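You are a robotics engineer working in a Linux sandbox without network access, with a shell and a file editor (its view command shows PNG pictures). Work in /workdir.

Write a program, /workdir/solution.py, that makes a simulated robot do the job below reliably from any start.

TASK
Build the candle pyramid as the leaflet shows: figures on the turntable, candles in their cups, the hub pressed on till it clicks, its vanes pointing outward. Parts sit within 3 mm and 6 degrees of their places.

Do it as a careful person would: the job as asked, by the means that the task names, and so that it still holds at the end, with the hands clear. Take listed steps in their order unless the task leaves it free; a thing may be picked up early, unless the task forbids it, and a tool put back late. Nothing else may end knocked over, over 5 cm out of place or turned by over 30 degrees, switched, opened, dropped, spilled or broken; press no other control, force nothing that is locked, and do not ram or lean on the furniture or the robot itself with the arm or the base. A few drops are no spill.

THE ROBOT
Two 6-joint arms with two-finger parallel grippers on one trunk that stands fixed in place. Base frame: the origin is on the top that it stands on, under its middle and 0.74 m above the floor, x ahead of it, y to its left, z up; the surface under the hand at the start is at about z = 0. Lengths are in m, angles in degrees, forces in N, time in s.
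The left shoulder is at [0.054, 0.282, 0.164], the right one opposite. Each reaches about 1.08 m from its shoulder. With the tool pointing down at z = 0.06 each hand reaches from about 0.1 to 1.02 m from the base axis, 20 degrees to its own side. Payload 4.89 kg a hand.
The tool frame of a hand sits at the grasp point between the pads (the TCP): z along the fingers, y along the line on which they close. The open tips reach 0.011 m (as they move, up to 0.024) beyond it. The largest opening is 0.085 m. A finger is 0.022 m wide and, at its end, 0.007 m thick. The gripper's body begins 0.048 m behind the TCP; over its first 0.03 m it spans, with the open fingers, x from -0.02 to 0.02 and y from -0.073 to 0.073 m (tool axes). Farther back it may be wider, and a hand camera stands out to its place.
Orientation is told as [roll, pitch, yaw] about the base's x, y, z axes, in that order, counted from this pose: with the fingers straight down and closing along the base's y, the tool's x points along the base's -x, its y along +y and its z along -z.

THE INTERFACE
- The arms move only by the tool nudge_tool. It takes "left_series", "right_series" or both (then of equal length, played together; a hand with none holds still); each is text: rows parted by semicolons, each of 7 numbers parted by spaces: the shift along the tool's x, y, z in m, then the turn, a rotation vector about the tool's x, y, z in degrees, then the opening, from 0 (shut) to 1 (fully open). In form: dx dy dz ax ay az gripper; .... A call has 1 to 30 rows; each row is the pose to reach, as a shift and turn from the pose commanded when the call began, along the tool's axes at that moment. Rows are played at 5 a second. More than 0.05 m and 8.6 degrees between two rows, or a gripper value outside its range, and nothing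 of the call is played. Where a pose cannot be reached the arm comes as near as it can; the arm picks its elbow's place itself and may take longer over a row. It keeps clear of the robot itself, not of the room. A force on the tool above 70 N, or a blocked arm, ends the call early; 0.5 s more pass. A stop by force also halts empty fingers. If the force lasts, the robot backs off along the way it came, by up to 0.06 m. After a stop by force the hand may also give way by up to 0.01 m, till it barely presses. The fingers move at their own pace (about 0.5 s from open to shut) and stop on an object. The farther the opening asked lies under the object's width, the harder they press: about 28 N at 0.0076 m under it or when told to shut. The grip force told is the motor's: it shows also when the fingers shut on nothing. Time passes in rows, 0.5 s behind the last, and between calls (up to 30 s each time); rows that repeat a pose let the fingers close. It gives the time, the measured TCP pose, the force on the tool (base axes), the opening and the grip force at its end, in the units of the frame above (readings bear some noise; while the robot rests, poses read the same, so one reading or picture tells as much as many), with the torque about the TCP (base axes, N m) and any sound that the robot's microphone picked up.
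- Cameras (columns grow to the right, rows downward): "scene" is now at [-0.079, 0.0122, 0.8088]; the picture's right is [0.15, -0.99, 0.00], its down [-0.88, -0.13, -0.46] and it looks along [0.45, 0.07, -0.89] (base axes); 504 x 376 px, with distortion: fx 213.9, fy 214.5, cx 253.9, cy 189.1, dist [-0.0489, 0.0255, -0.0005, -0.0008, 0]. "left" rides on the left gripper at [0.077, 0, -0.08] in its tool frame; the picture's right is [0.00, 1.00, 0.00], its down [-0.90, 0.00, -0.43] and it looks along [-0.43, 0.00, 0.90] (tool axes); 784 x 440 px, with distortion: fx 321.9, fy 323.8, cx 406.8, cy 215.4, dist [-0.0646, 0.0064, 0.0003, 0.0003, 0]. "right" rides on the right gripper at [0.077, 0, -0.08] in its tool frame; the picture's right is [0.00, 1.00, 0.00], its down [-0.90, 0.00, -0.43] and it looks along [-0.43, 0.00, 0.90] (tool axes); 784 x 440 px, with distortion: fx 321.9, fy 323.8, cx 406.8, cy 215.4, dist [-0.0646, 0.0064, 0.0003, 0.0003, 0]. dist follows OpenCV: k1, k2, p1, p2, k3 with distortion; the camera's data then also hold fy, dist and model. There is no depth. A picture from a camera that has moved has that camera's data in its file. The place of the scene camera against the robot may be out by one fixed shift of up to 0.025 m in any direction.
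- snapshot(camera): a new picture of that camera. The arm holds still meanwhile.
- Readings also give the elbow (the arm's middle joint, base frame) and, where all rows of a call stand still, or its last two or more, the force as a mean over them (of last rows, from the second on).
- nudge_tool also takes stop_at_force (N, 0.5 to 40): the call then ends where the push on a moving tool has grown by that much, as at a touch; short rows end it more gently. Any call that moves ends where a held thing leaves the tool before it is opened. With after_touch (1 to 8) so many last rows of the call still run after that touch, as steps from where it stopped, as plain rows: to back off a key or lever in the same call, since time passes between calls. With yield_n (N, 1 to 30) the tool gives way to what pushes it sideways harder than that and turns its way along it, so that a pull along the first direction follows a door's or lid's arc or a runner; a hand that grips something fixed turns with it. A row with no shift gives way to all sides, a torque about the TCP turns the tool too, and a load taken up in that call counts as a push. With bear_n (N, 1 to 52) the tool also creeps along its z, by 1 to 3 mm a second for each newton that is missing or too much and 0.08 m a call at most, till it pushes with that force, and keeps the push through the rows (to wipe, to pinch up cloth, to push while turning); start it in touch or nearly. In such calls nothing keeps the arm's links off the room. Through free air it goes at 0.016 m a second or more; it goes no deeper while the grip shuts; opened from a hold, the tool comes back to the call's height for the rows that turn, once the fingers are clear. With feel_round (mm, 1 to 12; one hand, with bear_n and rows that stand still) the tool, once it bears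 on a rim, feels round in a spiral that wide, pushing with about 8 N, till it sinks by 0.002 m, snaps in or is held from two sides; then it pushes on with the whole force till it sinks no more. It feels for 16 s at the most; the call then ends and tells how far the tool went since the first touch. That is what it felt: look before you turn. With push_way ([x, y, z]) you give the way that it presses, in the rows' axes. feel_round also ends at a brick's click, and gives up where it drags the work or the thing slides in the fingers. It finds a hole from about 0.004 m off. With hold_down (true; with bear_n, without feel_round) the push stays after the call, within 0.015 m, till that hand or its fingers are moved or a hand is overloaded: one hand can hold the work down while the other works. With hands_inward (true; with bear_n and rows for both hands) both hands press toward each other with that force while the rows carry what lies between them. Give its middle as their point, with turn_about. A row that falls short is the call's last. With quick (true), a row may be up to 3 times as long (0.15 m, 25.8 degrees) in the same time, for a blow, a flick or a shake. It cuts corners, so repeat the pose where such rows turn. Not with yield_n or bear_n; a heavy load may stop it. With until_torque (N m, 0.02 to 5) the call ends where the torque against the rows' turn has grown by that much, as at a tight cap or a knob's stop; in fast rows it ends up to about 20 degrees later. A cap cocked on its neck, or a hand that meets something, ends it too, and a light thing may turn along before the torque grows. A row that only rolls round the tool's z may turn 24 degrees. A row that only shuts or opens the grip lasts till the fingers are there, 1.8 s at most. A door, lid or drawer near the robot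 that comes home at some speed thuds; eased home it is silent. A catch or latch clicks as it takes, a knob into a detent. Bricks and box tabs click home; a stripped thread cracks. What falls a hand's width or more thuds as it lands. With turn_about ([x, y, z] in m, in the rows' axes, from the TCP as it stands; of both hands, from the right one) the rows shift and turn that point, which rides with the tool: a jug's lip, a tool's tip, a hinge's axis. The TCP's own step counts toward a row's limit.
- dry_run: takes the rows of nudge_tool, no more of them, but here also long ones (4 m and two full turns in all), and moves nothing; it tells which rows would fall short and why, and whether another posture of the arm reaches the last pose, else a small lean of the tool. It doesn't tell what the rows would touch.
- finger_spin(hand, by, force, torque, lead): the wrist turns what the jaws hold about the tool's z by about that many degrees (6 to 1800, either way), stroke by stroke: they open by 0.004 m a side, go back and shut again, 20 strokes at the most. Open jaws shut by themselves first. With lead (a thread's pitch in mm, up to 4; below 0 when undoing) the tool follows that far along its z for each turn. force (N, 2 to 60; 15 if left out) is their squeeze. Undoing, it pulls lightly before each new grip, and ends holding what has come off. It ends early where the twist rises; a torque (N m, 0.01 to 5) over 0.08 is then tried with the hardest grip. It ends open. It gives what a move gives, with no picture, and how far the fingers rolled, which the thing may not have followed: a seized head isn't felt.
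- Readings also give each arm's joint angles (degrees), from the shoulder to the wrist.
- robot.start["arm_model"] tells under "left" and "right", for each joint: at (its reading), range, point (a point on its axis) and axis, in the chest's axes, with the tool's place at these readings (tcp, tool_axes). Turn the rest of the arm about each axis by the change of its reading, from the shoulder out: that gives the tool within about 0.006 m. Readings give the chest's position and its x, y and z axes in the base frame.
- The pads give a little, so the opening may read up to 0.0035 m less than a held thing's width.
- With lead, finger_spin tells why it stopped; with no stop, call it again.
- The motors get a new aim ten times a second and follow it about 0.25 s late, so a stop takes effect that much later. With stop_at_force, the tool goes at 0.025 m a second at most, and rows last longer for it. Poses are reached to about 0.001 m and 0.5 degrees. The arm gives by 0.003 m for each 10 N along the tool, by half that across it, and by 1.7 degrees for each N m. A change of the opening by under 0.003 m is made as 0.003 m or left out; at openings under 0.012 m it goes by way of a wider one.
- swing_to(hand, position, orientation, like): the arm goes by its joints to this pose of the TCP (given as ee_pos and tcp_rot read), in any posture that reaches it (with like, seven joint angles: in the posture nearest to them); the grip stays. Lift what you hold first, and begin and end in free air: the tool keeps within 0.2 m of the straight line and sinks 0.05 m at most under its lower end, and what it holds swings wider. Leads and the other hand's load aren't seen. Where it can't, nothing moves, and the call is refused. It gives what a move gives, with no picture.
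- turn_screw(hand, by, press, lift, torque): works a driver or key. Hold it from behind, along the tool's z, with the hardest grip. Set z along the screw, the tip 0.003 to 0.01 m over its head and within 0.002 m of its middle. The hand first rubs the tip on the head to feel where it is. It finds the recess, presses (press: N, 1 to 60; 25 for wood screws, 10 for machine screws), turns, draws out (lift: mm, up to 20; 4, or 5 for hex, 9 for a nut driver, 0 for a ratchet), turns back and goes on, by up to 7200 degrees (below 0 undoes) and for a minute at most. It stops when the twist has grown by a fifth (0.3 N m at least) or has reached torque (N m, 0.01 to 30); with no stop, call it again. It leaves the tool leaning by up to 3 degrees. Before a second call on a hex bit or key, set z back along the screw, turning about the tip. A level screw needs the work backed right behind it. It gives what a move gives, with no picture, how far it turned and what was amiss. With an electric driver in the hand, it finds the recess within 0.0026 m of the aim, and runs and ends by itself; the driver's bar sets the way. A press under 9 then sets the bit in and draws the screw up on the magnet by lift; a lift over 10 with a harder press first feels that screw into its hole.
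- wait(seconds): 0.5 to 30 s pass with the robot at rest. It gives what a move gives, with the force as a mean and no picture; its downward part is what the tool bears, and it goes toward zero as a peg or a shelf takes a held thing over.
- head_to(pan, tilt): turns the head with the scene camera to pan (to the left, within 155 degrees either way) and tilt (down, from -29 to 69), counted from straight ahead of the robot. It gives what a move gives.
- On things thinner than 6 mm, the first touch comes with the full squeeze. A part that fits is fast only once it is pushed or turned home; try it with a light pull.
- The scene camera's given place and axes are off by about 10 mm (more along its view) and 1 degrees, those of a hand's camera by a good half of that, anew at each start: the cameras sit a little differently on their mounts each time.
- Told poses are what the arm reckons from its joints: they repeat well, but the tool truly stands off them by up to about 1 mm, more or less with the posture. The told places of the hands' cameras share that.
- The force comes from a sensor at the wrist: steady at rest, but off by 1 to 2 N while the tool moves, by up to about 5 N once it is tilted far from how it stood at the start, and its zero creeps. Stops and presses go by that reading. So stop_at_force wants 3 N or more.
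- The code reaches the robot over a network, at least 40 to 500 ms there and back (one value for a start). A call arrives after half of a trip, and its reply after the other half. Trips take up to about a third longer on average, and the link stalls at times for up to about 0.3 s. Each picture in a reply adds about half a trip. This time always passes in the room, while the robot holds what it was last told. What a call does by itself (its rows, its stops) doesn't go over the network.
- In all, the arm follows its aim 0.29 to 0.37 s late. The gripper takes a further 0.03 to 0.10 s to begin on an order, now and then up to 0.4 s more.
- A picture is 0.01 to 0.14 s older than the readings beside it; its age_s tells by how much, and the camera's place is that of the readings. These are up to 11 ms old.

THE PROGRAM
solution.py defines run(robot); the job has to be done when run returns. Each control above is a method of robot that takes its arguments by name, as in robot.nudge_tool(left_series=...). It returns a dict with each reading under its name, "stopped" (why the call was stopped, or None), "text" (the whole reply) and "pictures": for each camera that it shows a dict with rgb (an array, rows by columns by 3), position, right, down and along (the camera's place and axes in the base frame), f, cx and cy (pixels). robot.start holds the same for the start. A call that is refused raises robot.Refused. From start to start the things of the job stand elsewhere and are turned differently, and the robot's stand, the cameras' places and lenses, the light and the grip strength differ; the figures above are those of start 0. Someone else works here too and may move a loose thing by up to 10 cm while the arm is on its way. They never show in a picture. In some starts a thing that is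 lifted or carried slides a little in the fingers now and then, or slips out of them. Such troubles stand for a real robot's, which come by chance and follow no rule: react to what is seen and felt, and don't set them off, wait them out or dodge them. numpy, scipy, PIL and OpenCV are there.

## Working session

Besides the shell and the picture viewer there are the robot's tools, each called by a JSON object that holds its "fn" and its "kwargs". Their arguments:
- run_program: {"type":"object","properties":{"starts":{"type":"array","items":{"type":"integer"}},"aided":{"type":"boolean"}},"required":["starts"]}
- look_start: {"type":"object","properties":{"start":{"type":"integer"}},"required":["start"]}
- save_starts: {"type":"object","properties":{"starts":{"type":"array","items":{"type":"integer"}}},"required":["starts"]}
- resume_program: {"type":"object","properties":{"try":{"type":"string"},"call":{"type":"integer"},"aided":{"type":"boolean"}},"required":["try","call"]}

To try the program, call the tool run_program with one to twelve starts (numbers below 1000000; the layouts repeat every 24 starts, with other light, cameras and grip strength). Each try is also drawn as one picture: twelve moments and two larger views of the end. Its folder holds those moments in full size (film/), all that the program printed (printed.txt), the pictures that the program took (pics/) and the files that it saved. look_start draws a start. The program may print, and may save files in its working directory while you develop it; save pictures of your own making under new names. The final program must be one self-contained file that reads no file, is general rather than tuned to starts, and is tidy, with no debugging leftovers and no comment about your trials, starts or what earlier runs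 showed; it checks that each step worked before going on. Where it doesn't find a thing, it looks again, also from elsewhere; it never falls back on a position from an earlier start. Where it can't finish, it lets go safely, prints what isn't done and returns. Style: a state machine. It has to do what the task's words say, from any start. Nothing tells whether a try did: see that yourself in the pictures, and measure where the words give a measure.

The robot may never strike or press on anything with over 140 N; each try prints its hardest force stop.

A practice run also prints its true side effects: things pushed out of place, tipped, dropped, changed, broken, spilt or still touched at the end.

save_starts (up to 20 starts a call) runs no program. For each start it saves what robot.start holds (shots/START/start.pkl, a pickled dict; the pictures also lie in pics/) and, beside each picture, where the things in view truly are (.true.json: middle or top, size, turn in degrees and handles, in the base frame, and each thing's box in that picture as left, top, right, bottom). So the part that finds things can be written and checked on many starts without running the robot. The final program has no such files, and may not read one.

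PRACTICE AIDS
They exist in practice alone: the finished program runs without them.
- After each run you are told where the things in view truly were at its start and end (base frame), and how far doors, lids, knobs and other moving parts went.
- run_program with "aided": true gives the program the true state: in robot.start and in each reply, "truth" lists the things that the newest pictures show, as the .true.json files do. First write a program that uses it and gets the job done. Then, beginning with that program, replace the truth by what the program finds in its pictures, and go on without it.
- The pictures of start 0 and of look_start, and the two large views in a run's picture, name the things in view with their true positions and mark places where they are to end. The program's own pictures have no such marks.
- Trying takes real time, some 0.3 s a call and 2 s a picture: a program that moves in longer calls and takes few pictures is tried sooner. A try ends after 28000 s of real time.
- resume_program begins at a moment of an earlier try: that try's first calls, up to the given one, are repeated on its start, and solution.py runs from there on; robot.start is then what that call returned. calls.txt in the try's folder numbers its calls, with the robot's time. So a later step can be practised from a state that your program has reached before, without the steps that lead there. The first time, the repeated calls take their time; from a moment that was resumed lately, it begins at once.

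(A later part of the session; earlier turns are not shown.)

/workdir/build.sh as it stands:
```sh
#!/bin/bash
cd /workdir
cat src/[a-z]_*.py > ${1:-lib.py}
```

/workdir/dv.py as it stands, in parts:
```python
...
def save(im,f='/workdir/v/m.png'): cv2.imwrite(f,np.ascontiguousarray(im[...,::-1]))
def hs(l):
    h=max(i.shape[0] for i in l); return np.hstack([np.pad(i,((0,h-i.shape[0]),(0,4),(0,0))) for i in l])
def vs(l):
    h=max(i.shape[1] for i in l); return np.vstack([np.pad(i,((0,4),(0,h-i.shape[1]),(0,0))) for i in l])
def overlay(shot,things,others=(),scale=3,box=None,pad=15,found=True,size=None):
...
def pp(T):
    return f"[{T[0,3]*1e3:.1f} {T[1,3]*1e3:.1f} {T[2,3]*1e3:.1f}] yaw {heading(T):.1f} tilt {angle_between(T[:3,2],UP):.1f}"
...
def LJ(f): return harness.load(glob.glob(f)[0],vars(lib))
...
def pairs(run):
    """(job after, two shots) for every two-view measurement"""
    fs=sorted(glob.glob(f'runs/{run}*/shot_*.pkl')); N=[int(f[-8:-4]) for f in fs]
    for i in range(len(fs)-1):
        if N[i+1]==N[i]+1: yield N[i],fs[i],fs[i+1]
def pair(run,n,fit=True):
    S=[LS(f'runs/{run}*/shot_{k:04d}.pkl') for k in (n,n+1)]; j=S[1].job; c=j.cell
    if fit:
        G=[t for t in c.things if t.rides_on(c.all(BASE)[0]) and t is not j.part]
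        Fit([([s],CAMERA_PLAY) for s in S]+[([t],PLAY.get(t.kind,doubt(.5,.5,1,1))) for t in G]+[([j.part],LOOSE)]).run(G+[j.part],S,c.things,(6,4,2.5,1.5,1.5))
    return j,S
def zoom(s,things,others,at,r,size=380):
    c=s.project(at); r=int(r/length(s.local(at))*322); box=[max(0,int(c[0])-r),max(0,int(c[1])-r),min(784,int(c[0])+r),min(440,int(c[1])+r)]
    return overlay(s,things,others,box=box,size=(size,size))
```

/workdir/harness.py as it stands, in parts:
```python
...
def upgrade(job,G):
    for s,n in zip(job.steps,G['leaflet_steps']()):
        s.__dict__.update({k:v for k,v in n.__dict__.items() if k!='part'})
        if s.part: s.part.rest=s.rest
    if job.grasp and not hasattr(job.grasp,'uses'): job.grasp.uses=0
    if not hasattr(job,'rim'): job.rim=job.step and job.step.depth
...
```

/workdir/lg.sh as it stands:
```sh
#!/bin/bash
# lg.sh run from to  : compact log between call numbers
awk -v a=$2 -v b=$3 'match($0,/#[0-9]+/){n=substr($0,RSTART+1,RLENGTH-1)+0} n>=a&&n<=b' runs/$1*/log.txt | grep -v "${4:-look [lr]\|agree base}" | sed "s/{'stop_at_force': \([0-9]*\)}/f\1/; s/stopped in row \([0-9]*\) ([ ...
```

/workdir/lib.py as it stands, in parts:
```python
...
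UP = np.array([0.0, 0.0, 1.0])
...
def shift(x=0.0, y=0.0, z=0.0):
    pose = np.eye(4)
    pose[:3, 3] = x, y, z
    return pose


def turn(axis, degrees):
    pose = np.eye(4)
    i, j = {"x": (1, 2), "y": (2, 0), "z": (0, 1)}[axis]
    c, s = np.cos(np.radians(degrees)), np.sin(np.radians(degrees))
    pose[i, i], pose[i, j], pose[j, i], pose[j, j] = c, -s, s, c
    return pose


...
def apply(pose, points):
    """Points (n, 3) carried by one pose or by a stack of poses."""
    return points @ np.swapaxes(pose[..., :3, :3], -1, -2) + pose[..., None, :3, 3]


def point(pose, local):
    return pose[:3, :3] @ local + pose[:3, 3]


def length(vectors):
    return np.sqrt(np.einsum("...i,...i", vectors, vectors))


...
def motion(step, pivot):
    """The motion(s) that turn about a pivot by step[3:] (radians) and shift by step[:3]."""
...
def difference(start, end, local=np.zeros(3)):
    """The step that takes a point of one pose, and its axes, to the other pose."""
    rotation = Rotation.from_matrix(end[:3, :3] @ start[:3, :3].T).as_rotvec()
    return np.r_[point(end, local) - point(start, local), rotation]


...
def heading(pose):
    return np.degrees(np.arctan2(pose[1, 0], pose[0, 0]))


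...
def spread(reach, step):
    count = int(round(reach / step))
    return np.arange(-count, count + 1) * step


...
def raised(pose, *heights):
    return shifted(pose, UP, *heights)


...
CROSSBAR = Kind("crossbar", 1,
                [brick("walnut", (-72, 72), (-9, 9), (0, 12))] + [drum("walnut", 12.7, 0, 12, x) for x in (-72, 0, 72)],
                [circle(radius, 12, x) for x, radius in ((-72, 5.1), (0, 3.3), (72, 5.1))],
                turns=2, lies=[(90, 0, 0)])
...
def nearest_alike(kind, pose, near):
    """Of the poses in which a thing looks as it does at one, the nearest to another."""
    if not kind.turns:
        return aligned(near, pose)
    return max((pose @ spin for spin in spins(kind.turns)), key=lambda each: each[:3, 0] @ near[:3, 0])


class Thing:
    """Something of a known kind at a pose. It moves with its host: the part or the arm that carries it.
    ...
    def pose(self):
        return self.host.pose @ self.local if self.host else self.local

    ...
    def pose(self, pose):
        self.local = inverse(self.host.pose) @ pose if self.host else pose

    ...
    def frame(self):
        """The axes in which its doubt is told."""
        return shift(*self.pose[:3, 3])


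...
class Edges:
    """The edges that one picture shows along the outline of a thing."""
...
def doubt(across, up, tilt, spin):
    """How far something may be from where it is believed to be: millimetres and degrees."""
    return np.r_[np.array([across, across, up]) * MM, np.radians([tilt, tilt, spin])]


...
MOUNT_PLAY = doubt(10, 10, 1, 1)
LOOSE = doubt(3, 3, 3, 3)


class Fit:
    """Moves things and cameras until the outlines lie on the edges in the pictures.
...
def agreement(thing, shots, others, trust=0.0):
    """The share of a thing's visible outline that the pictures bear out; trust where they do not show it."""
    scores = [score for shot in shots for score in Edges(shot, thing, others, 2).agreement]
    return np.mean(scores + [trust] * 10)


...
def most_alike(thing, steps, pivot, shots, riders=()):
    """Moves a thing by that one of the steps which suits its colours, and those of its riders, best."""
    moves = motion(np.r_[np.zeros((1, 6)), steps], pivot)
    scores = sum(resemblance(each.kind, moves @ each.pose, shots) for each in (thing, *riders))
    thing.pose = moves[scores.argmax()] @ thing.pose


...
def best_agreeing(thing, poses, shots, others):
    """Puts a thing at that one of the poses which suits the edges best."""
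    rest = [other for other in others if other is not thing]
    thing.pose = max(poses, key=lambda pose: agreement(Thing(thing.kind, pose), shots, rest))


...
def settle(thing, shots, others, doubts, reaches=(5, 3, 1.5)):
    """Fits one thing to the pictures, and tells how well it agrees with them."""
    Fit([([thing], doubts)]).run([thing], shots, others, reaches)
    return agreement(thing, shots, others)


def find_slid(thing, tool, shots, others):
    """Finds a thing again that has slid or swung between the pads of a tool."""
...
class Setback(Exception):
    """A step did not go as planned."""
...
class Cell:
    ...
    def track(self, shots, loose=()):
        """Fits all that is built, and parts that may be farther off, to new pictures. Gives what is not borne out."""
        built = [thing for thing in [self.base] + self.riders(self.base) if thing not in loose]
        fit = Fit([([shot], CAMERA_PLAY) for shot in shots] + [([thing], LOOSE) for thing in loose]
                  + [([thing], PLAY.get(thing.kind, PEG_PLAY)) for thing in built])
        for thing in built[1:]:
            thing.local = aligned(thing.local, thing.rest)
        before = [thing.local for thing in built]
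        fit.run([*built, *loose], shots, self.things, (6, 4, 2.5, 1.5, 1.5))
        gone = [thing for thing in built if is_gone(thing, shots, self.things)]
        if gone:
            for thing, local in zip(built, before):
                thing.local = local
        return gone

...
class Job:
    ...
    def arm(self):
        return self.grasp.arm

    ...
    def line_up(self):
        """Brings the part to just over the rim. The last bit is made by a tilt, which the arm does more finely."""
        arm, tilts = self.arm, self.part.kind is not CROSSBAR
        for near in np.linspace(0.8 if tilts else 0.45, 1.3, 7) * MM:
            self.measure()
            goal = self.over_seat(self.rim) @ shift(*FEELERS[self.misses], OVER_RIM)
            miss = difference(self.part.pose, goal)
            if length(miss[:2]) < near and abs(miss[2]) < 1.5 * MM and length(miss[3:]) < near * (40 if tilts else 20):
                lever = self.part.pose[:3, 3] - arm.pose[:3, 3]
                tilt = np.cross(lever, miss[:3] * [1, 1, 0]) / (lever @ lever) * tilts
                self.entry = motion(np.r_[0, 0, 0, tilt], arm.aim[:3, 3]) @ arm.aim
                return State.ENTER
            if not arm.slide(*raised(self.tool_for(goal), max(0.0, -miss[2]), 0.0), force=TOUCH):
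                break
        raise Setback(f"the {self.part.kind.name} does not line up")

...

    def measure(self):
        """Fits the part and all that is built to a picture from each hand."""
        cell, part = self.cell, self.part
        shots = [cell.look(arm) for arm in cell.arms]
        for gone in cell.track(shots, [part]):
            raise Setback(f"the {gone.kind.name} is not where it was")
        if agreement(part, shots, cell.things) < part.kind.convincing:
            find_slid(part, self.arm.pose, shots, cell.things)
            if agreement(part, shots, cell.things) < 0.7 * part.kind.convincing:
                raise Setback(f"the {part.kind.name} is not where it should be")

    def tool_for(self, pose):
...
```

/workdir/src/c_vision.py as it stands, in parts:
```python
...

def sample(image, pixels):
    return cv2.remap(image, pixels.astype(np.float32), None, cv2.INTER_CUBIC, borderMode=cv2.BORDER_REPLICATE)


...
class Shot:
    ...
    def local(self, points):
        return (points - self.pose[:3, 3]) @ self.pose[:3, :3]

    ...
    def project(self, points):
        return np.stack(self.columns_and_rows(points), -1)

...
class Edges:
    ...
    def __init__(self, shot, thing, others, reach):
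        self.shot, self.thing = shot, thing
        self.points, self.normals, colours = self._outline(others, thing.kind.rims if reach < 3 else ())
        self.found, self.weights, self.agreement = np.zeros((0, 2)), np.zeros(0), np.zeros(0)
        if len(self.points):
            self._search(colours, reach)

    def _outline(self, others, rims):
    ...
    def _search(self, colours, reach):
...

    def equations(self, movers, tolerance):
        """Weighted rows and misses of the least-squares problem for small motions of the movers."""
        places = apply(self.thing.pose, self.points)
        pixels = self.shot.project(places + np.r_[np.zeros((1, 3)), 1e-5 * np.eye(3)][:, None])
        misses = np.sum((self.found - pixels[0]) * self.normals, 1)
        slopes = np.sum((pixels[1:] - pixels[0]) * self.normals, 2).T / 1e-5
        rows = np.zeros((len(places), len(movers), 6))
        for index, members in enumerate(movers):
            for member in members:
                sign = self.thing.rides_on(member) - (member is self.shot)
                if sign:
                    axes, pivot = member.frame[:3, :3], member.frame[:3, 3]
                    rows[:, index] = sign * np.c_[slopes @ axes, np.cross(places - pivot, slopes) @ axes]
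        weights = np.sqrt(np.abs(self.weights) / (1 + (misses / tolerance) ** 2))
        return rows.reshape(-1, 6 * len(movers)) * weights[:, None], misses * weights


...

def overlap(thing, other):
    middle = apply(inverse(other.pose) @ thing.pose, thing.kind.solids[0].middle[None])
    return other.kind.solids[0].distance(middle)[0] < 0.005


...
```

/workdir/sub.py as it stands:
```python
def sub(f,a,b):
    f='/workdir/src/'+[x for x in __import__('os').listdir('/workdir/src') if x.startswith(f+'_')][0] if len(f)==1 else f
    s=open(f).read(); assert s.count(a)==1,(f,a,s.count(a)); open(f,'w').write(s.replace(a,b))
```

```bash
cd /workdir && export OMP_NUM_THREADS=1 && python - <<'E'
from sub import sub
s=open('dv.py').read()
a=s.index("    if fit:"); b=s.index("    return j,S\n")
open('dv.py','w').write(s[:a]+"    harness.upgrade(j,vars(lib))\n    if fit: c.track(S,[j.part])\n"+s[b:])
E
cat > t.py <<'E'
from dv import *
ims=[]
for r,n,rad in ((73,398,.05),(76,313,.05),(82,68,.09)):
    j,S=pair(f'028_start{r}',n)
    print(r,n,pp(j.part.pose),[agreement(j.part,[s],j.cell.things) for s in S])
    ims+=[vs([zoom(s,[j.part],j.cell.things,point(j.part.pose,UP*.035),rad,size=480) for s in S])]
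save(hs(ims))
E
python t.py
```

```text
73 398 [383.6 -130.9 15.8] yaw 177.8 tilt 0.3 [np.float64(0.6520042168455599), np.float64(0.43423280397457714)]
76 313 [244.1 -19.4 15.1] yaw 81.9 tilt 0.6 [np.float64(0.40398506155545855), np.float64(0.4842254584342849)]
82 68 [279.5 -68.5 56.1] yaw -87.9 tilt 3.4 [np.float64(0.6541799321219491), np.float64(0.5821542802088139)]
```

View /workdir/v/m.png

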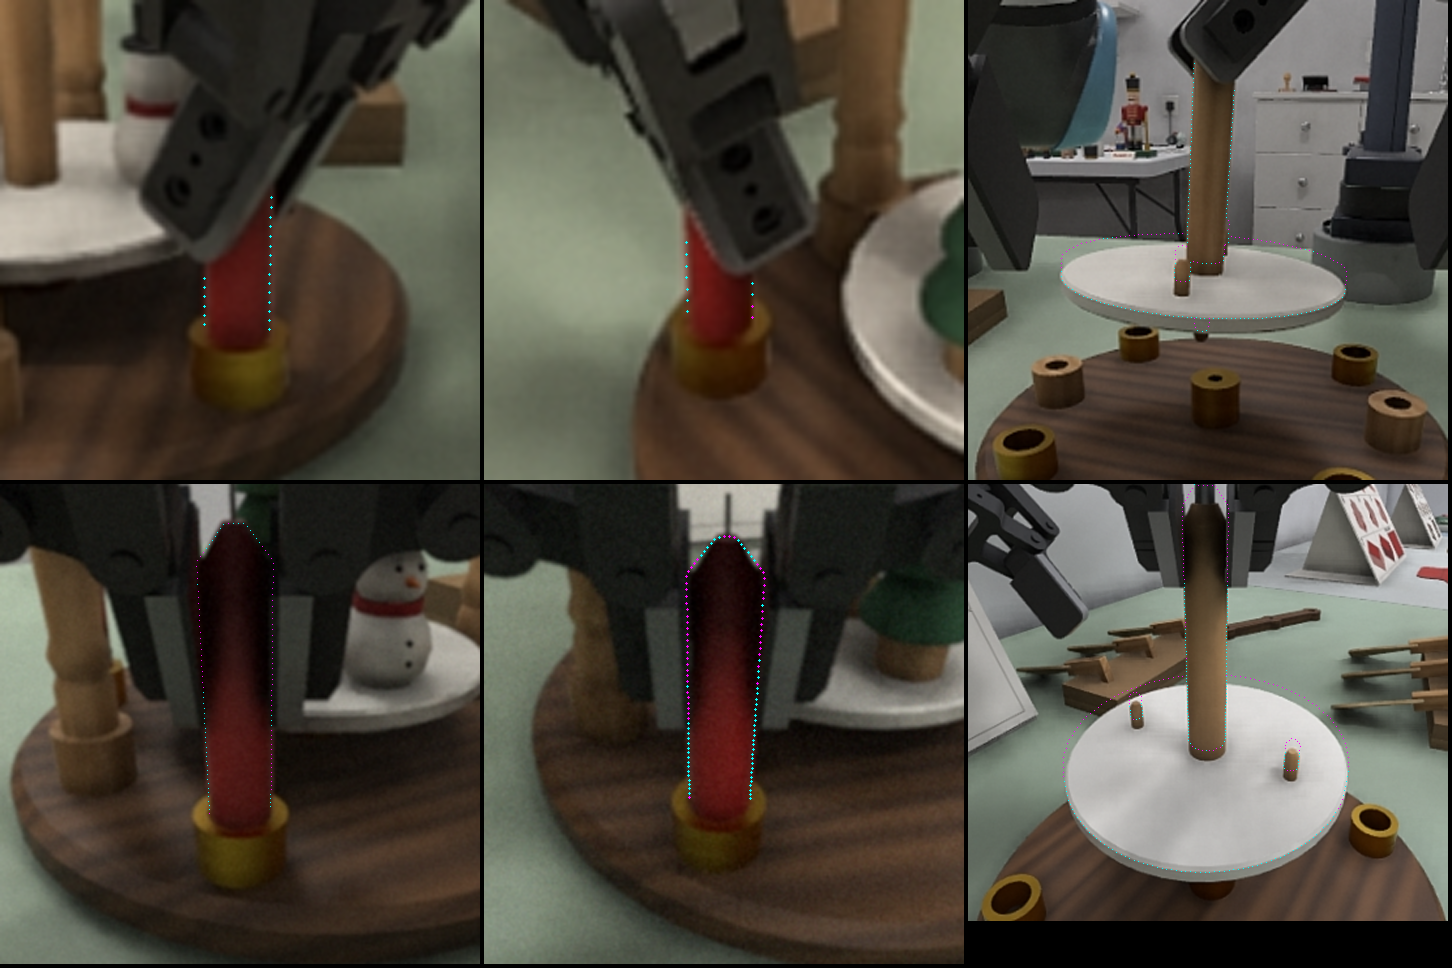

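```bash
cd /workdir && export OMP_NUM_THREADS=1 && cat > t.py <<'E'
from sub import sub
sub('c','''def find_slid(thing, tool, shots, others):
    """Finds a thing again that has slid or swung between the pads of a tool."""
    steps = np.array([np.r_[tool[:3, :3] @ [x, 0, z], tool[:3, 1] * np.radians(angle)] for x, z, angle
                      in itertools.product(spread(0.015, 0.0025), spread(0.02, 0.0025), spread(32, 2))])
    trials = [Thing(thing.kind, thing.pose) for _ in range(3)]
    for trial, some in zip(trials, (steps, steps[length(steps[:, 3:]) < np.radians(5)])):
        most_alike(trial, some, tool[:3, 3], shots)
        settle(trial, shots, [other for other in others if other is not thing], LOOSE, (6, 4, 2.5, 1.5))
    best_agreeing(thing, [trial.pose for trial in trials], shots, others)
''','''def find_slid(thing, tool, shots, others):
    """Moves a held thing to where it has slid or swung between the pads, if clearly more edges speak for that."""
    others = [other for other in others if other is not thing]
    slides = np.array(list(itertools.product(spread(0.015, 0.003), spread(0.021, 0.003), spread(0.55, 0.05))))
    steps = np.c_[slides[:, :2] @ tool[:3, [0, 2]].T, np.outer(slides[:, 2], tool[:3, 1])]
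    trials = [Thing(thing.kind, pose) for pose in raised(thing.pose, 0.0, 0.0, -0.005, 0.005)]
    for trial, some in zip(trials, (steps, steps[np.abs(slides[:, 2]) < 0.11])):
        most_alike(trial, some, tool[:3, 3], shots)
    best = 1.15 * max(support(thing, shots, others), 5.0)
    for trial in trials:
        Fit([([trial], LOOSE)]).run([trial], shots, others, (10, 6, 3, 1.5))
        if (score := support(trial, shots, others)) > best:
            thing.pose, best = trial.pose, score
''')
sub('c','''def is_gone(''','''def support(thing, shots, others):
    """The points of a thing's outline that the pictures bear out, less a little for each that they do not."""
    return sum(np.sum(Edges(shot, thing, others, 2).agreement - 0.2) for shot in shots)


def is_gone(''')
E
python t.py; ./build.sh; cat > slide_test.py <<'E'
from dv import *
rng=np.random.default_rng(int(sys.argv[1])); R=collections.defaultdict(list); t0=time.process_time(); cnt=0
for run in sys.argv[2:]:
    seen=collections.Counter()
    for n,f,g in pairs(run):
        j=LJ(g)['job']
        if not j.step or j.state.name not in('LINE_UP','INSERT'): continue
        key=j.step.kind.name,j.state.name; seen[key]+=1
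        if seen[key]!=1 and not(key[0] in('candle','vane') and seen[key]==3): continue
        j,S=pair(run,n); c=j.cell; p=j.part; tool=j.arm.pose; good=p.pose; a0=agreement(p,S,c.things)
        err=lambda:(lambda d:(length(d[:3])*1e3,np.degrees(length(d[3:]))))(difference(nearest_alike(p.kind,good,p.pose),p.pose))
        find_slid(p,tool,S,c.things); e=err(); cnt+=1
        if e[0]>1: print('JUMP',run,n,key,np.round(e,1),round(a0,2),round(agreement(p,S,c.things),2)); good=p.pose
        if key[1]=='INSERT': continue
        for k in range(3):
            x,z,a=rng.normal(0,.003),-rng.uniform(0,.015),rng.normal(0,.08)
            p.pose=motion(np.r_[tool[:3,:3]@[x,0,z],tool[:3,1]*a],tool[:3,3])@good
            settle(p,S,c.things,LOOSE,(6,4,2.5,1.5,1.5)); find_slid(p,tool,S,c.things); cnt+=1
            e=err(); ok=e[0]<1.2 and e[1]<2.5; R[key[0]].append(ok)
            if not ok: print('  fail',run,n,key[0],np.round([x*1e3,z*1e3,a*57],0),np.round(e,1),round(a0,2),round(agreement(p,S,c.things),2))
print({k:f'{sum(v)}/{len(v)}' for k,v in R.items()},(time.process_time()-t0)/cnt)
E
(timeout 560 python slide_test.py 1 028_start73 028_start76 028_start77 028_start82 > v/o1.txt 2>&1 &
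timeout 560 python slide_test.py 2 028_start72 028_start75 028_start80 028_start81 > v/o2.txt 2>&1; wait); cat v/o1.txt v/o2.txt
```

```text
  fail 028_start73 133 snowman [  1. -11.   2.] [6.6 2. ] 0.64 0.38
  fail 028_start73 133 snowman [ -2. -12.  -2.] [6.2 4.3] 0.64 0.34
  fail 028_start73 260 crossbar [  0. -13.  -3.] [1.2 4.9] 0.74 0.59
  fail 028_start73 298 candle [ -2. -12.  -2.] [1.3 1.2] 0.68 0.66
  fail 028_start73 469 hub [  1. -12.  -8.] [3.  7.3] 0.89 0.42
  fail 028_start76 99 snowman [ -0. -12.   6.] [11.3 13.2] 0.7 0.28
  fail 028_start76 193 post [ 1. -7.  3.] [20.4 11. ] 0.71 0.54
  fail 028_start76 193 post [  5. -11. -11.] [3.9 0.1] 0.71 0.66
  fail 028_start76 193 post [ 2. -6. -5.] [1.2 0.1] 0.71 0.64
  fail 028_start76 259 crossbar [-2. -9.  2.] [1.3 5.5] 0.64 0.63
  fail 028_start76 259 crossbar [ -1. -12.  -1.] [0.8 3.6] 0.64 0.72
JUMP 028_start76 351 ('candle', 'LINE_UP') [14.3  1.2] 0.4 0.62
  fail 028_start76 509 hub [-3. -6.  7.] [1.1 2.7] 0.9 0.61
  fail 028_start76 579 vane [ -5. -15.  -3.] [1.9 1.2] 0.8 0.7
  fail 028_start77 241 crossbar [ -1. -14.  -2.] [2.2 9.3] 0.76 0.56
  fail 028_start77 415 hub [ -5. -11.  -3.] [14.6  2.2] 0.92 0.23
JUMP 028_start82 68 ('turntable', 'LINE_UP') [4.6 0.2] 0.62 0.86
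JUMP 028_start82 76 ('turntable', 'INSERT') [4.6 0.1] 0.62 0.86
  fail 028_start82 449 post [ 2. -7. -1.] [1.6 0.1] 0.74 0.67
  fail 028_start82 449 post [ -2. -14.   4.] [5.4 0.2] 0.74 0.59
  fail 028_start82 514 crossbar [-1. -9.  0.] [0.9 4.8] 0.73 0.64
  fail 028_start82 514 crossbar [  1. -14.  -1.] [ 2.3 12.5] 0.73 0.6
  fail 028_start82 593 candle [  3. -11.   0.] [4.8 9.4] 0.78 0.48
{'turntable': '12/12', 'snowman': '9/12', 'fir': '12/12', 'post': '7/12', 'crossbar': '6/12', 'candle': '22/24', 'hub': '9/12', 'vane': '23/24'} 0.39418500999499995
  fail 028_start72 266 candle [ 3. -8.  6.] [8.5 0.7] 0.69 0.5
  fail 028_start72 296 candle [  0. -15.  11.] [13.1  0.9] 0.74 0.49
  fail 028_start75 102 snowman [-2. -9. -1.] [4.2 0.7] 0.76 0.37
  fail 028_start75 102 snowman [  1. -14.   3.] [23.1 23.5] 0.76 0.3
  fail 028_start75 320 candle [ -5. -15.  -4.] [ 4.4 17.6] 0.77 0.58
  fail 028_start75 320 candle [  5. -10.   5.] [3.8 2.2] 0.77 0.57
  fail 028_start80 229 crossbar [ -4. -15.   3.] [6.2 4.7] 0.79 0.33
  fail 028_start80 270 candle [ 9. -7.  4.] [23.7  1.1] 0.75 0.41
  fail 028_start80 301 candle [ -1. -14. -10.] [5.1 0.6] 0.78 0.56
  fail 028_start81 122 snowman [ 2. -7.  3.] [3.6 2.8] 0.76 0.5
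  fail 028_start81 212 post [ -6. -14.   3.] [14.   5.5] 0.68 0.5
  fail 028_start81 212 post [  5. -10.   2.] [16.7  9.7] 0.68 0.47
  fail 028_start81 212 post [-3. -7.  6.] [2.5 0.4] 0.68 0.63
{'turntable': '12/12', 'snowman': '9/12', 'fir': '12/12', 'post': '9/12', 'crossbar': '11/12', 'candle': '18/24', 'hub': '12/12', 'vane': '24/24'} 0.39007324877000005
```

```bash
cd /workdir && export OMP_NUM_THREADS=1 && cat > t.py <<'E'
from sub import sub
s=open('src/c_vision.py').read()
a=s.index('def find_slid'); b=s.index('def overlap')
s=s[:a]+'''def find_slid(thing, tool, shots, others):
    """Moves a held thing to where it has slid or swung between the pads, if clearly more edges speak for that."""
    others = [other for other in others if other is not thing]
    slides = np.array(list(itertools.product(spread(0.012, 0.002), spread(0.02, 0.002), spread(0.8, 0.06))))
    steps = np.c_[slides[:, :2] @ tool[:3, [0, 2]].T, np.outer(slides[:, 2] ** 3 + slides[:, 2] / 5, tool[:3, 1])]
    poses = motion(steps, tool[:3, 3]) @ thing.pose
    scores = sum(Edges(shot, thing, others, 3).contrast(poses) for shot in shots)
    best = 1.05 * support(thing, shots, others)
    for _ in range(4):
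        trial = Thing(thing.kind, poses[scores.argmax()])
        scores[length((slides - slides[scores.argmax()]) / [0.004, 0.004, 0.3]) < 1] = 0
        Fit([([trial], LOOSE)]).run([trial], shots, others, (6, 4, 2.5, 1.5))
        if (score := support(trial, shots, others)) > best:
            thing.pose, best = trial.pose, score


'''+s[b:]
open('src/c_vision.py','w').write(s)
sub('c','''        self.points, self.normals, colours = self._outline(others, thing.kind.rims if reach < 3 else ())''','''        self.points, self.normals, self.colours = self._outline(others, thing.kind.rims if reach < 3 else ())''')
sub('c','self._search(colours, reach)','self._search(self.colours, reach)')
sub('c','''    def equations(self, movers''','''    def contrast(self, poses):
        """How well the outline would part the thing's colours from what lies around, at each of these poses."""
        shot, total = self.shot, np.zeros(len(poses))
        reach = 0.0013 * shot.lens[0] / length(shot.local(self.thing.middle))
        for colour in set(self.colours):
            some = np.flatnonzero(self.colours == colour)[::len(self.points) // 80 + 1]
            pixels = shot.project(np.float32(apply(poses, self.points[some])))
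            sides = [np.float32(pixels + side * reach * self.normals[some]) for side in (-1, 1)]
            inner, outer = (sample(shot.likeness[colour], side, cv2.INTER_NEAREST) / 255 for side in sides)
            step = np.subtract(*(sample(shot.image, side, cv2.INTER_NEAREST) / np.float32(16) for side in sides))
            total += np.sum(np.minimum(length(step) / 30, 1) * inner * (1.6 - outer), 1)
        return total

    def equations(self, movers''')
sub('c','''def sample(image, pixels):
    return cv2.remap(image, pixels.astype(np.float32), None, cv2.INTER_CUBIC,''','''def sample(image, pixels, method=cv2.INTER_CUBIC):
    return cv2.remap(image, pixels.astype(np.float32), None, method,''')
E
python t.py; ./build.sh; cat > st.sh <<'E'
export OMP_NUM_THREADS=1
(timeout 560 python slide_test.py 1 028_start73 028_start76 028_start77 028_start82 > v/o1.txt 2>&1 &
timeout 560 python slide_test.py 2 028_start72 028_start75 028_start80 028_start81 > v/o2.txt 2>&1; wait); cat v/o1.txt v/o2.txt
E
bash st.sh
```

```text
  fail 028_start73 260 crossbar [  0. -13.  -3.] [1.2 5.1] 0.74 0.59
  fail 028_start73 260 crossbar [ -0. -13.  -0.] [1.7 8.1] 0.74 0.58
  fail 028_start76 193 post [ 1. -7.  3.] [3.7 0. ] 0.71 0.66
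  fail 028_start76 259 crossbar [-4. -4. -4.] [1.2 4.5] 0.64 0.62
  fail 028_start76 259 crossbar [-2. -9.  2.] [1.2 5.1] 0.64 0.63
JUMP 028_start76 351 ('candle', 'LINE_UP') [13.7  1.3] 0.4 0.67
JUMP 028_start82 68 ('turntable', 'LINE_UP') [4.6 0.2] 0.62 0.86
JUMP 028_start82 76 ('turntable', 'INSERT') [4.6 0.1] 0.62 0.86
  fail 028_start82 514 crossbar [-1. -9.  0.] [ 2.5 12.7] 0.73 0.62
  fail 028_start82 514 crossbar [  1. -14.  -1.] [ 2.4 12.2] 0.73 0.63
{'turntable': '12/12', 'snowman': '12/12', 'fir': '12/12', 'post': '11/12', 'crossbar': '6/12', 'candle': '24/24', 'hub': '12/12', 'vane': '24/24'} 0.43686604418
  fail 028_start72 296 candle [  0. -15.  11.] [0.6 3. ] 0.74 0.69
JUMP 028_start75 147 ('fir', 'INSERT') [1.8 2.6] 0.46 0.46
JUMP 028_start75 292 ('candle', 'INSERT') [1.4 3.3] 0.61 0.64
JUMP 028_start81 364 ('candle', 'INSERT') [ 5.9 16.7] 0.58 0.6
{'turntable': '12/12', 'snowman': '12/12', 'fir': '12/12', 'post': '12/12', 'crossbar': '12/12', 'candle': '23/24', 'hub': '12/12', 'vane': '24/24'} 0.436270893275
```

```bash
cd /workdir && export OMP_NUM_THREADS=1 && cat > t.py <<'E'
from dv import *
ims=[]
for r,n in ((76,262),(82,514)):
    j,S=pair(f'028_start{r}',n)
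    print(r,n,pp(j.part.pose),[agreement(j.part,[s],j.cell.things) for s in S])
    ims+=[hs([overlay(s,[j.part],j.cell.things,size=(900,520)) for s in S])]
save(vs(ims))
E
python t.py
```

```text
76 262 [303.7 -66.9 220.0] yaw 97.6 tilt 6.3 [np.float64(0.7948903485437474), np.float64(0.6180595396149267)]
82 514 [278.1 -66.7 241.3] yaw -90.3 tilt 0.9 [np.float64(0.7237518558574592), np.float64(0.6982844086003036)]
```

View /workdir/v/m.png

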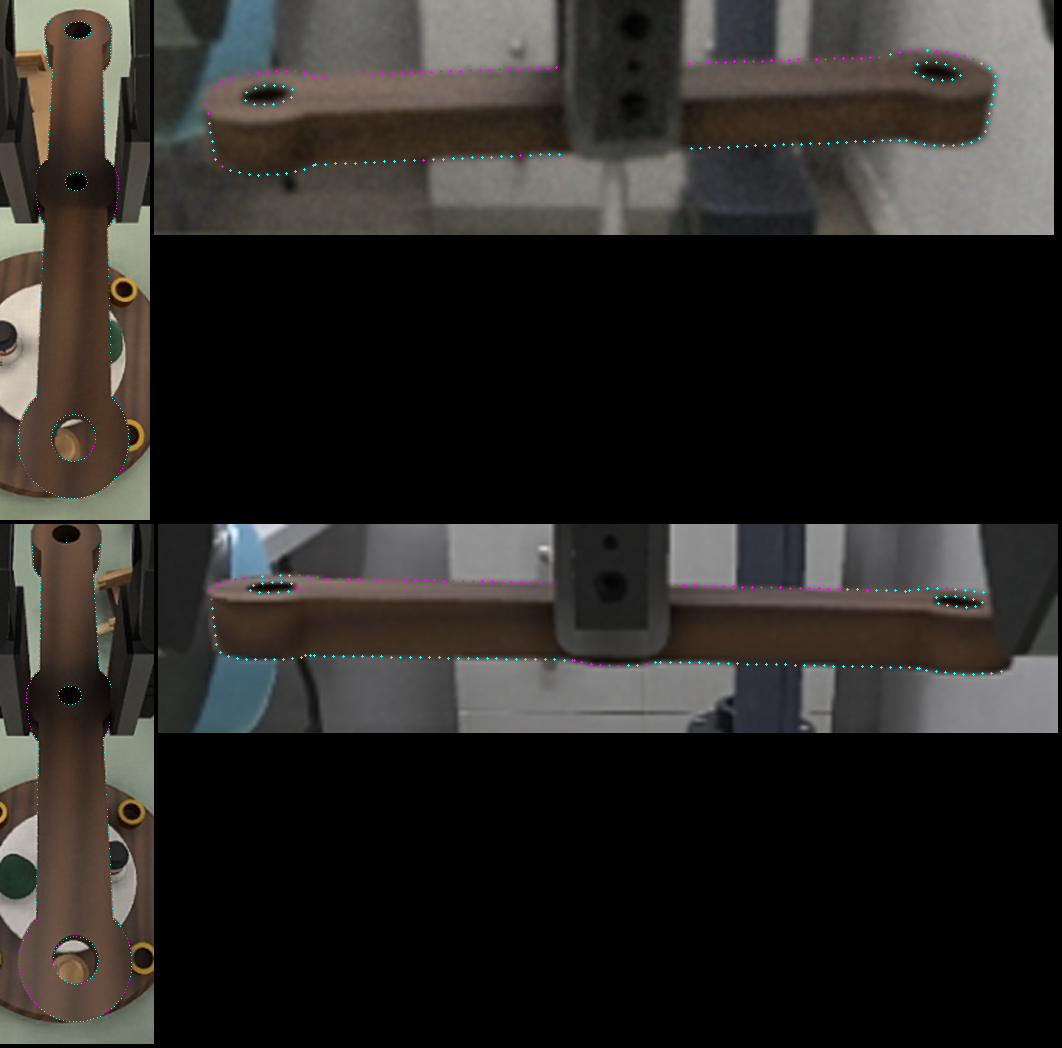

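```bash
cd /workdir && export OMP_NUM_THREADS=1 && cat > t.py <<'E'
from sub import sub
sub('b','''        return shift(*self.pose[:3, 3])
''','''        return shift(*self.pose[:3, 3]) @ turn("z", heading(self.pose))
''')
sub('c','''LOOSE = doubt(3, 3, 3, 3)
''','''

def looseness(thing):
    """The doubt about a part that is being handled. The crossbar cannot roll between the pads."""
    return doubt(3, 3, 3, 3) * [1, 1, 1, 0.02 if thing.kind is CROSSBAR else 1, 1, 1]
''')
sub('c','[([trial], LOOSE)]','[([trial], looseness(thing))]')
sub('g','[([thing], LOOSE) for','[([thing], looseness(thing)) for')
sub('j','''    def measure(self):''','''    def measure(self, may_have_slid=False):''')
sub('j','''        if agreement(part, shots, cell.things) < part.kind.convincing:
            find_slid(part, self.arm.pose, shots, cell.things)
            if agreement(part, shots, cell.things) < 0.7 * part.kind.convincing:
                raise Setback(f"the {part.kind.name} is not where it should be")
''','''        if may_have_slid:
            find_slid(part, self.arm.pose, shots, cell.things)
        if agreement(part, shots, cell.things) < 0.6 * part.kind.convincing:
            raise Setback(f"the {part.kind.name} is not where it should be")
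''')
sub('j','''            self.measure()
            goal =''','''            self.measure(may_have_slid=True)
            goal =''')
sub('slide_test.py','LOOSE','looseness(p)')
E
python t.py; ./build.sh; grep -n "PRINT" runs/028_start81/log.txt | head -8;  ./lg.sh 028_start81 50 90 "agree base\|look [lr]" | cut -c1-130 | head -50; grep -B12 "PRINT GRIP: the fingers" runs/028_start81/log.txt | cut -c1-150; grep -B22 -A3 "PRINT The fir" runs/028_start78/log.txt | cut -c1-150; cat top.py why.py
```

```text
50:PRINT CARRY: there is no way to the seat
61:PRINT CARRY: there is no way to the seat
207:PRINT GRIP: the post is not where it was
332:PRINT GRIP: the crossbar is not where it was
605:PRINT CHECK: the candle does not sit right
633:PRINT GRIP: the fingers shut to 18.9 mm
874:PRINT GRIP: the vane is not where it was
905:PRINT GRIP: the vane is not where it was
CHOOSE #50  real 120 cpu 25
APPROACH #50 turntable real 120 cpu 25
#52 l 15r  t92.9 [0.479, 0.2396, 0.5814] F [-0.3, -0.9, -0.4] w 0.0853   
#53 l 5r  t95.4 [0.479, 0.2395, 0.5813] F [-0.2, -0.6, -0.2] w 0.0284   
#55 l 14r  t99.2 [0.2625, 0.3883, 0.2549] F [0.3, -0.3, -0.6] w 0.0284   
GRIP #55 turntable real 134 cpu 25
agree turntable 0.93 [271.7 402.5 -0.5] yaw -66.5 tilt 0.6
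#57 l 18r f8 t103.8 [0.27, 0.4018, 0.1865] F [0.4, -0.5, 0.2] w 0.0284   
agree turntable 0.94 [271.7 402.7 -0.4] yaw -66.3 tilt 0.9
#59 l 3r f8 t105.4 [0.2705, 0.4027, 0.1853] F [-0.2, -0.5, -0.1] w 0.0284   
#60 l 5r  t107.3 [0.2705, 0.4026, 0.1854] F [-0.4, 0.0, 0.1] w 0.0057   
#61 l 9r f8 t109.8 [0.2701, 0.4024, 0.2148] F [0.0, -0.9, -1.0] w 0.0057   
CARRY #61 turntable real 143 cpu 26
PRINT CARRY: there is no way to the seat
RECOVER #61 turntable real 205 cpu 44
#62 l 5r  t129.3 [0.2701, 0.4024, 0.2148] F [0.1, -0.9, -0.8] w 0.0057   
#63 l 17r f8 t133.5 [0.2706, 0.402, 0.2855] F [0.0, -0.7, -1.0] w 0.0057   
INSPECT #63 turntable real 222 cpu 44
#65 r 13r  t166.9 [0.2445, -0.1929, 0.3025] F [-0.2, -0.9, 0.1] w 0.0853   
#68 r 14r  t171.0 [0.4122, -0.171, 0.3036] F [-0.7, 0.5, -0.8] w 0.0853   
CARRY #69 turntable real 292 cpu 76
#71 r 22r  t176.9 [0.4499, -0.3483, 0.5799] F [0.2, -0.1, -0.3] w 0.0853   
PRINT CARRY: there is no way to the seat
RECOVER #71 turntable real 319 cpu 93
#72 l 5r  t195.9 [0.2706, 0.402, 0.2855] F [0.2, -0.8, -1.0] w 0.0057   
#73 l 17r f8 t200.0 [0.2711, 0.4015, 0.3554] F [-0.1, -0.2, -1.3] w 0.0057   
INSPECT #73 turntable real 338 cpu 93
#75 l 23r  t205.7 [0.4787, 0.2382, 0.5795] F [-0.5, -0.4, -1.2] w 0.0057   
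#77 r 13r  t209.2 [0.2456, -0.1924, 0.3037] F [0.1, -0.3, -0.2] w 0.0853   
#80 r 14r  t213.4 [0.4129, -0.1698, 0.3037] F [-0.9, 0.8, -0.3] w 0.0853   
CARRY #81 turntable real 357 cpu 94
#83 r 22r  t219.1 [0.4497, -0.3488, 0.5798] F [0.1, 0.0, -0.5] w 0.0853   
#85 l 24r  t224.9 [0.3155, -0.0708, 0.2428] F [0.5, 0.3, -0.5] w 0.0057   
#87 r 20r  t230.4 [0.36, -0.1496, 0.1156] F [-1.1, 1.4, -0.1] w 0.0853   
LINE_UP #87 turntable real 377 cpu 95
agree turntable 0.89 [313.9 -72.8 57.1] yaw 72.5 tilt 0.4
off seat [-1.25  0.88 41.3 ] [-0.3  0.3 -9.8] change [ 0.4  0.4 -0.4] [ 2.4 -0.5  9.4]
#90 l 9r f4 t233.7 [0.3155, -0.0727, 0.2219] F [0.2, 0.4, -0.3] w 0.0057   
APPROACH #479 candle real 1228 cpu 181
    #481 l 22r  t1018.5 [0.48, 0.2403, 0.5807] F [-0.2, -0.2, -0.9] w 0.0853   (3.5s)
    #482 r 5r  t1021.4 [0.4498, -0.3482, 0.5796] F [0.1, 0.0, -0.6] w 0.0356   (1.7s)
    #484 r 21r  t1026.7 [0.3877, -0.1671, 0.1136] F [-1.3, 1.7, -0.6] w 0.0356   (3.5s)
GRIP #484 candle real 1241 cpu 182
    #485 look r [388.1 -168.3 113.6] yaw -53.3 tilt 32.0 off aim [-0.3  0.   0.3]
      agree candle 0.52 [360.6 -134.7 -4.7] yaw -142.7 tilt 1.9
    #486 r 18r {'stop_at_force': 8} t1031.4 [0.3646, -0.1394, 0.0536] F [-1.3, 1.7, -0.6] w 0.0356   (3.0s)
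    #487 look r [365.0 -140.4 53.4] yaw -53.1 tilt 31.6 off aim [-0.3 -0.7 -0.5]
      agree candle 0.61 [361.7 -135.2 -4.7] yaw -143.4 tilt 1.7
    #488 r 3r {'stop_at_force': 8} t1033.0 [0.3653, -0.1396, 0.0545] F [-1.3, 1.5, -0.3] w 0.0356   (1.1s)
    #489 r 5r  t1034.9 [0.3655, -0.1396, 0.0546] F [-0.3, 2.6, -0.7] w 0.0189   (3.0s)
PRINT GRIP: the fingers shut to 18.9 mm
    #175 l 17r  t425.3 [0.2153, 0.3818, 0.2571] F [-1.0, -0.1, 0.2] w 0.0851   (2.4s)
    #176 look l [215.0 381.0 256.8] yaw 139.7 tilt 20.1 off aim [ 1.8  0.4 -0. ]
    #178 l 8r  t429.6 [0.2011, 0.4, 0.2569] F [0.6, -0.6, -0.3] w 0.0851   (1.5s)
    #179 look l [201.1 399.6 256.6] yaw 110.0 tilt 14.9 off aim [-0.1  1.  -0.2]
APPROACH #179 fir real 473 cpu 51
    #181 l 15r  t435.4 [0.4801, 0.2402, 0.5796] F [0.3, 0.0, -1.0] w 0.0851   (2.5s)
    #182 l 5r  t438.8 [0.4801, 0.2403, 0.5795] F [0.0, -0.3, -0.9] w 0.0505   (2.1s)
    #184 l 24r  t445.4 [0.2276, 0.2707, 0.0904] F [-0.8, 0.6, 0.5] w 0.0505   (4.5s)
GRIP #184 fir real 485 cpu 52
    #185 look l [227.6 270.6 90.3] yaw -28.6 tilt 30.2 off aim [-0.   0.   0.2]
      agree fir 0.89 [188.9 291.5 0.3] yaw -15.1 tilt 0.1
    #186 l 17r {'stop_at_force': 8} t450.9 [0.1962, 0.2877, 0.0303] F [-0.8, 0.2, 0.3] w 0.0505   (3.2s)
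    #187 look l [196.5 287.1 30.3] yaw -30.0 tilt 29.7 off aim [ 0.1 -0.1  0.5]
      agree fir 0.84 [189.7 290.7 0.8] yaw -14.9 tilt 0.0
    #188 l 3r {'stop_at_force': 8} t453.5 [0.1973, 0.2866, 0.0305] F [-0.7, 0.4, -0.1] w 0.0505   (1.4s)
    #189 l 5r  t456.0 [0.1973, 0.2866, 0.0306] F [-0.5, 0.2, 0.2] w 0.0285   (2.2s)
    #190 l 8r {'stop_at_force': 8} t458.8 [0.1969, 0.2865, 0.0609] F [-1.0, 0.6, -0.6] w 0.0285   (2.7s)
CARRY #190 fir real 498 cpu 53
    #192 l 30r  t466.1 [0.2753, 0.2469, 0.2303] F [-2.0, -0.2, -0.8] w 0.0 stopped in row 21 (left hand): the held thing left the tool; the commanded 
PRINT CARRY: the left arm was held up: stopped in row 21 (left hand): the held thing left the tool; the commanded pose is now the measured one
RECOVER #192 fir real 506 cpu 54
    #193 l 5r  t468.2 [0.2753, 0.247, 0.2303] F [-1.8, -0.4, -1.0] w 0.0   (1.9s)
PRINT The fir has slipped out.
    #194 l 5r  t470.6 [0.2753, 0.247, 0.2302] F [-1.7, -0.3, -0.9] w 0.008   (1.6s)
    #195 l 17r {'stop_at_force': 8} t475.1 [0.3061, 0.2299, 0.2907] F [-1.1, 0.4, -0.4] w 0.008   (3.2s)
INSPECT #195 fir real 513 cpu 54
from dv import *
import harness
K=harness.kinds(vars(lib))
COL={'pale wood':(230,200,140),'wood':(190,150,90),'walnut':(100,60,30),'brass':(220,190,40),'white':(250,250,250),'snow':(230,230,255),'steel':(120,120,140),'black':(0,0,0),'red':(220,0,0),'green':(0,140,0)}
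def top(things,area,caps=(),s=620,label=''):
    im=np.full((int(.95*s),int(1.4*s),3),200,np.uint8)
    f=lambda p:np.int32(np.c_[(0.7-p[:,1])*s,(0.8-p[:,0])*s])
    cv2.rectangle(im,*map(tuple,f(area).tolist()),(170,200,160),-1)
    for x in np.arange(-.1,.8,.1): cv2.line(im,*map(tuple,f(np.array([[x,-1],[x,1]])).tolist()),(150,170,150))
    for x in np.arange(-.7,.8,.1): cv2.line(im,*map(tuple,f(np.array([[-1,x],[1,x]])).tolist()),(150,170,150))
    S=sorted([(apply(t.pose,so.corners),so.colour) for t in things for so in t.kind.solids],key=lambda a:a[0][:,2].max())
    for P,c in S:
        h=cv2.convexHull(f(P)); cv2.fillPoly(im,[h],COL[c]); cv2.polylines(im,[h],True,(60,60,60))
    for y in (.282,-.282): cv2.circle(im,tuple(f(np.array([[.054,y]]))[0].tolist()),2,(0,0,255),-1)
    for a,b,r in caps:
        P=np.concatenate([circle(r*1e3,0)*1e-3+e for e in (a,b)]); cv2.polylines(im,[cv2.convexHull(f(P))],True,(0,60,200))
    cv2.putText(im,label,(5,20),0,.7,(0,0,0),2)
    return im
if __name__=='__main__':
    I=[]
    for L in sys.argv[1:]:
        W,A=pickle.load(open(f'v/world{L}.pkl','rb')); st=pickle.load(open(f'shots/{L}/start.pkl','rb'))
        caps=[]
        for side in ('left','right'):
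            l=Linkage(st['arm_model'][side],np.array(st['chest position'])); caps+=[(a[0],b[0],r) for a,b,r in l.capsules(l.joints(tool_pose(np.array([.45,-.35,.58])*l.mirror)[None])[0])[:2]]
        I.append(top([Thing(K[n],p) for n,p in W],A,caps,s=450,label=L))
    save(vs([hs(I[i:i+3]) for i in range(0,len(I),3)]))
from dv import *
LN=[f'{l}-{w}' for l in ('shoulder','upper','elbow','fore','wr1','wr2') for w in ('things','wall')]+[f'{h}~{l}' for l in ('foot','shoulder','upper','elbow') for h in ('hand','wrist')]+['wrist-floor']
def why(cell,arm,room,poses,width,extra=()):
    poses=np.array(poses); ang,ok=room.linkage.joints(poses)
    if not ok.all():
        bad=((ang<room.linkage.limits[:,0])|(ang>room.linkage.limits[:,1])).any(0); return -1,'reach'+''.join(map(str,np.where(bad)[0]))
    G=(room.link_gaps(poses)+room.allowance).min(1); R=[(G.min(),LN[G.argmin()])]
    for (kind,local,w),n in zip([(k,np.eye(4),w) for k,w in zip(hand_kinds(round(width/MM)),(6,2,2))]+list(extra),('pads','links','palm','load')):
        for i,p in enumerate(poses):
            g=room.gap(kind,p@local); R.append((w*g,n,i,kind,p@local))
    r=min(R,key=lambda r:r[0])
    if len(r)>2 and r[0]<AMPLE:
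        kind,p=r[3:]; C=apply(p,kind.corners); o=[(C[:,2].min(),'floor'),(room.wall_gaps(C).min(),'wall')]
        for t in cell.things+[Thing(PROP,l.pose) for l in cell.all(LEAFLET)]:
            if t.host is arm or t is getattr(room,'without',None): continue
            o.append((min(s.distance(apply(inverse(p)@t.pose,t.kind.skin)).min() for s in kind.solids),t.kind.name))
        m=min(o); nm=m[1] if m[0]<r[0]/{'pads':6,'load':1}.get(r[1],2)+1e-4 else 'robot'
        return r[0],f'{r[1]}{r[2]}/{nm[:7]}'
    return r[:2]
def table(cell,step,part):
    print('  ',part.kind.name,pp(part.pose),'seat',pp(step.seat(cell)))
    turns=spins({VANE:1,CROSSBAR:2}.get(part.kind,24))
    for arm in cell.arms:
        room=cell.room(arm,without=part); room.without=part
        for (at,width,depth,_) in GRIPS[part.kind]:
          for back in range(1+(part.kind is VANE)):
            o=[]
            for lean in LEANS[::2]:
                tool=tool_pose(np.array(at)*MM,180*back,lean)@shift(z=(depth-finger_tip(width))*MM)
                if min(s.distance(apply(inverse(tool),part.kind.skin)).min() for s in PALM.solids)<TIGHT: continue
                a=max(why(cell,arm,room,backed_off(part.pose@s@tool,0,.03,STANDOFF)+raised(part.pose@s@tool,.04),width*MM+PICK_SPARES[1]) for s in turns)
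                b=max(why(cell,arm,room,step.working_poses(step.seat(cell)@s@tool),width*MM+RELEASE_SPARE) for s in turns)
                f=lambda a:f'{a[0]*1e3:.0f}' if a[0]>=TIGHT else f'{max(a[0]*1e3,-99):.0f}{a[1]}'
                o.append(f'{lean}: {f(a)} > {f(b)}')
            print('    ',arm.side[0],at,'b'*back,' | '.join(o))
```

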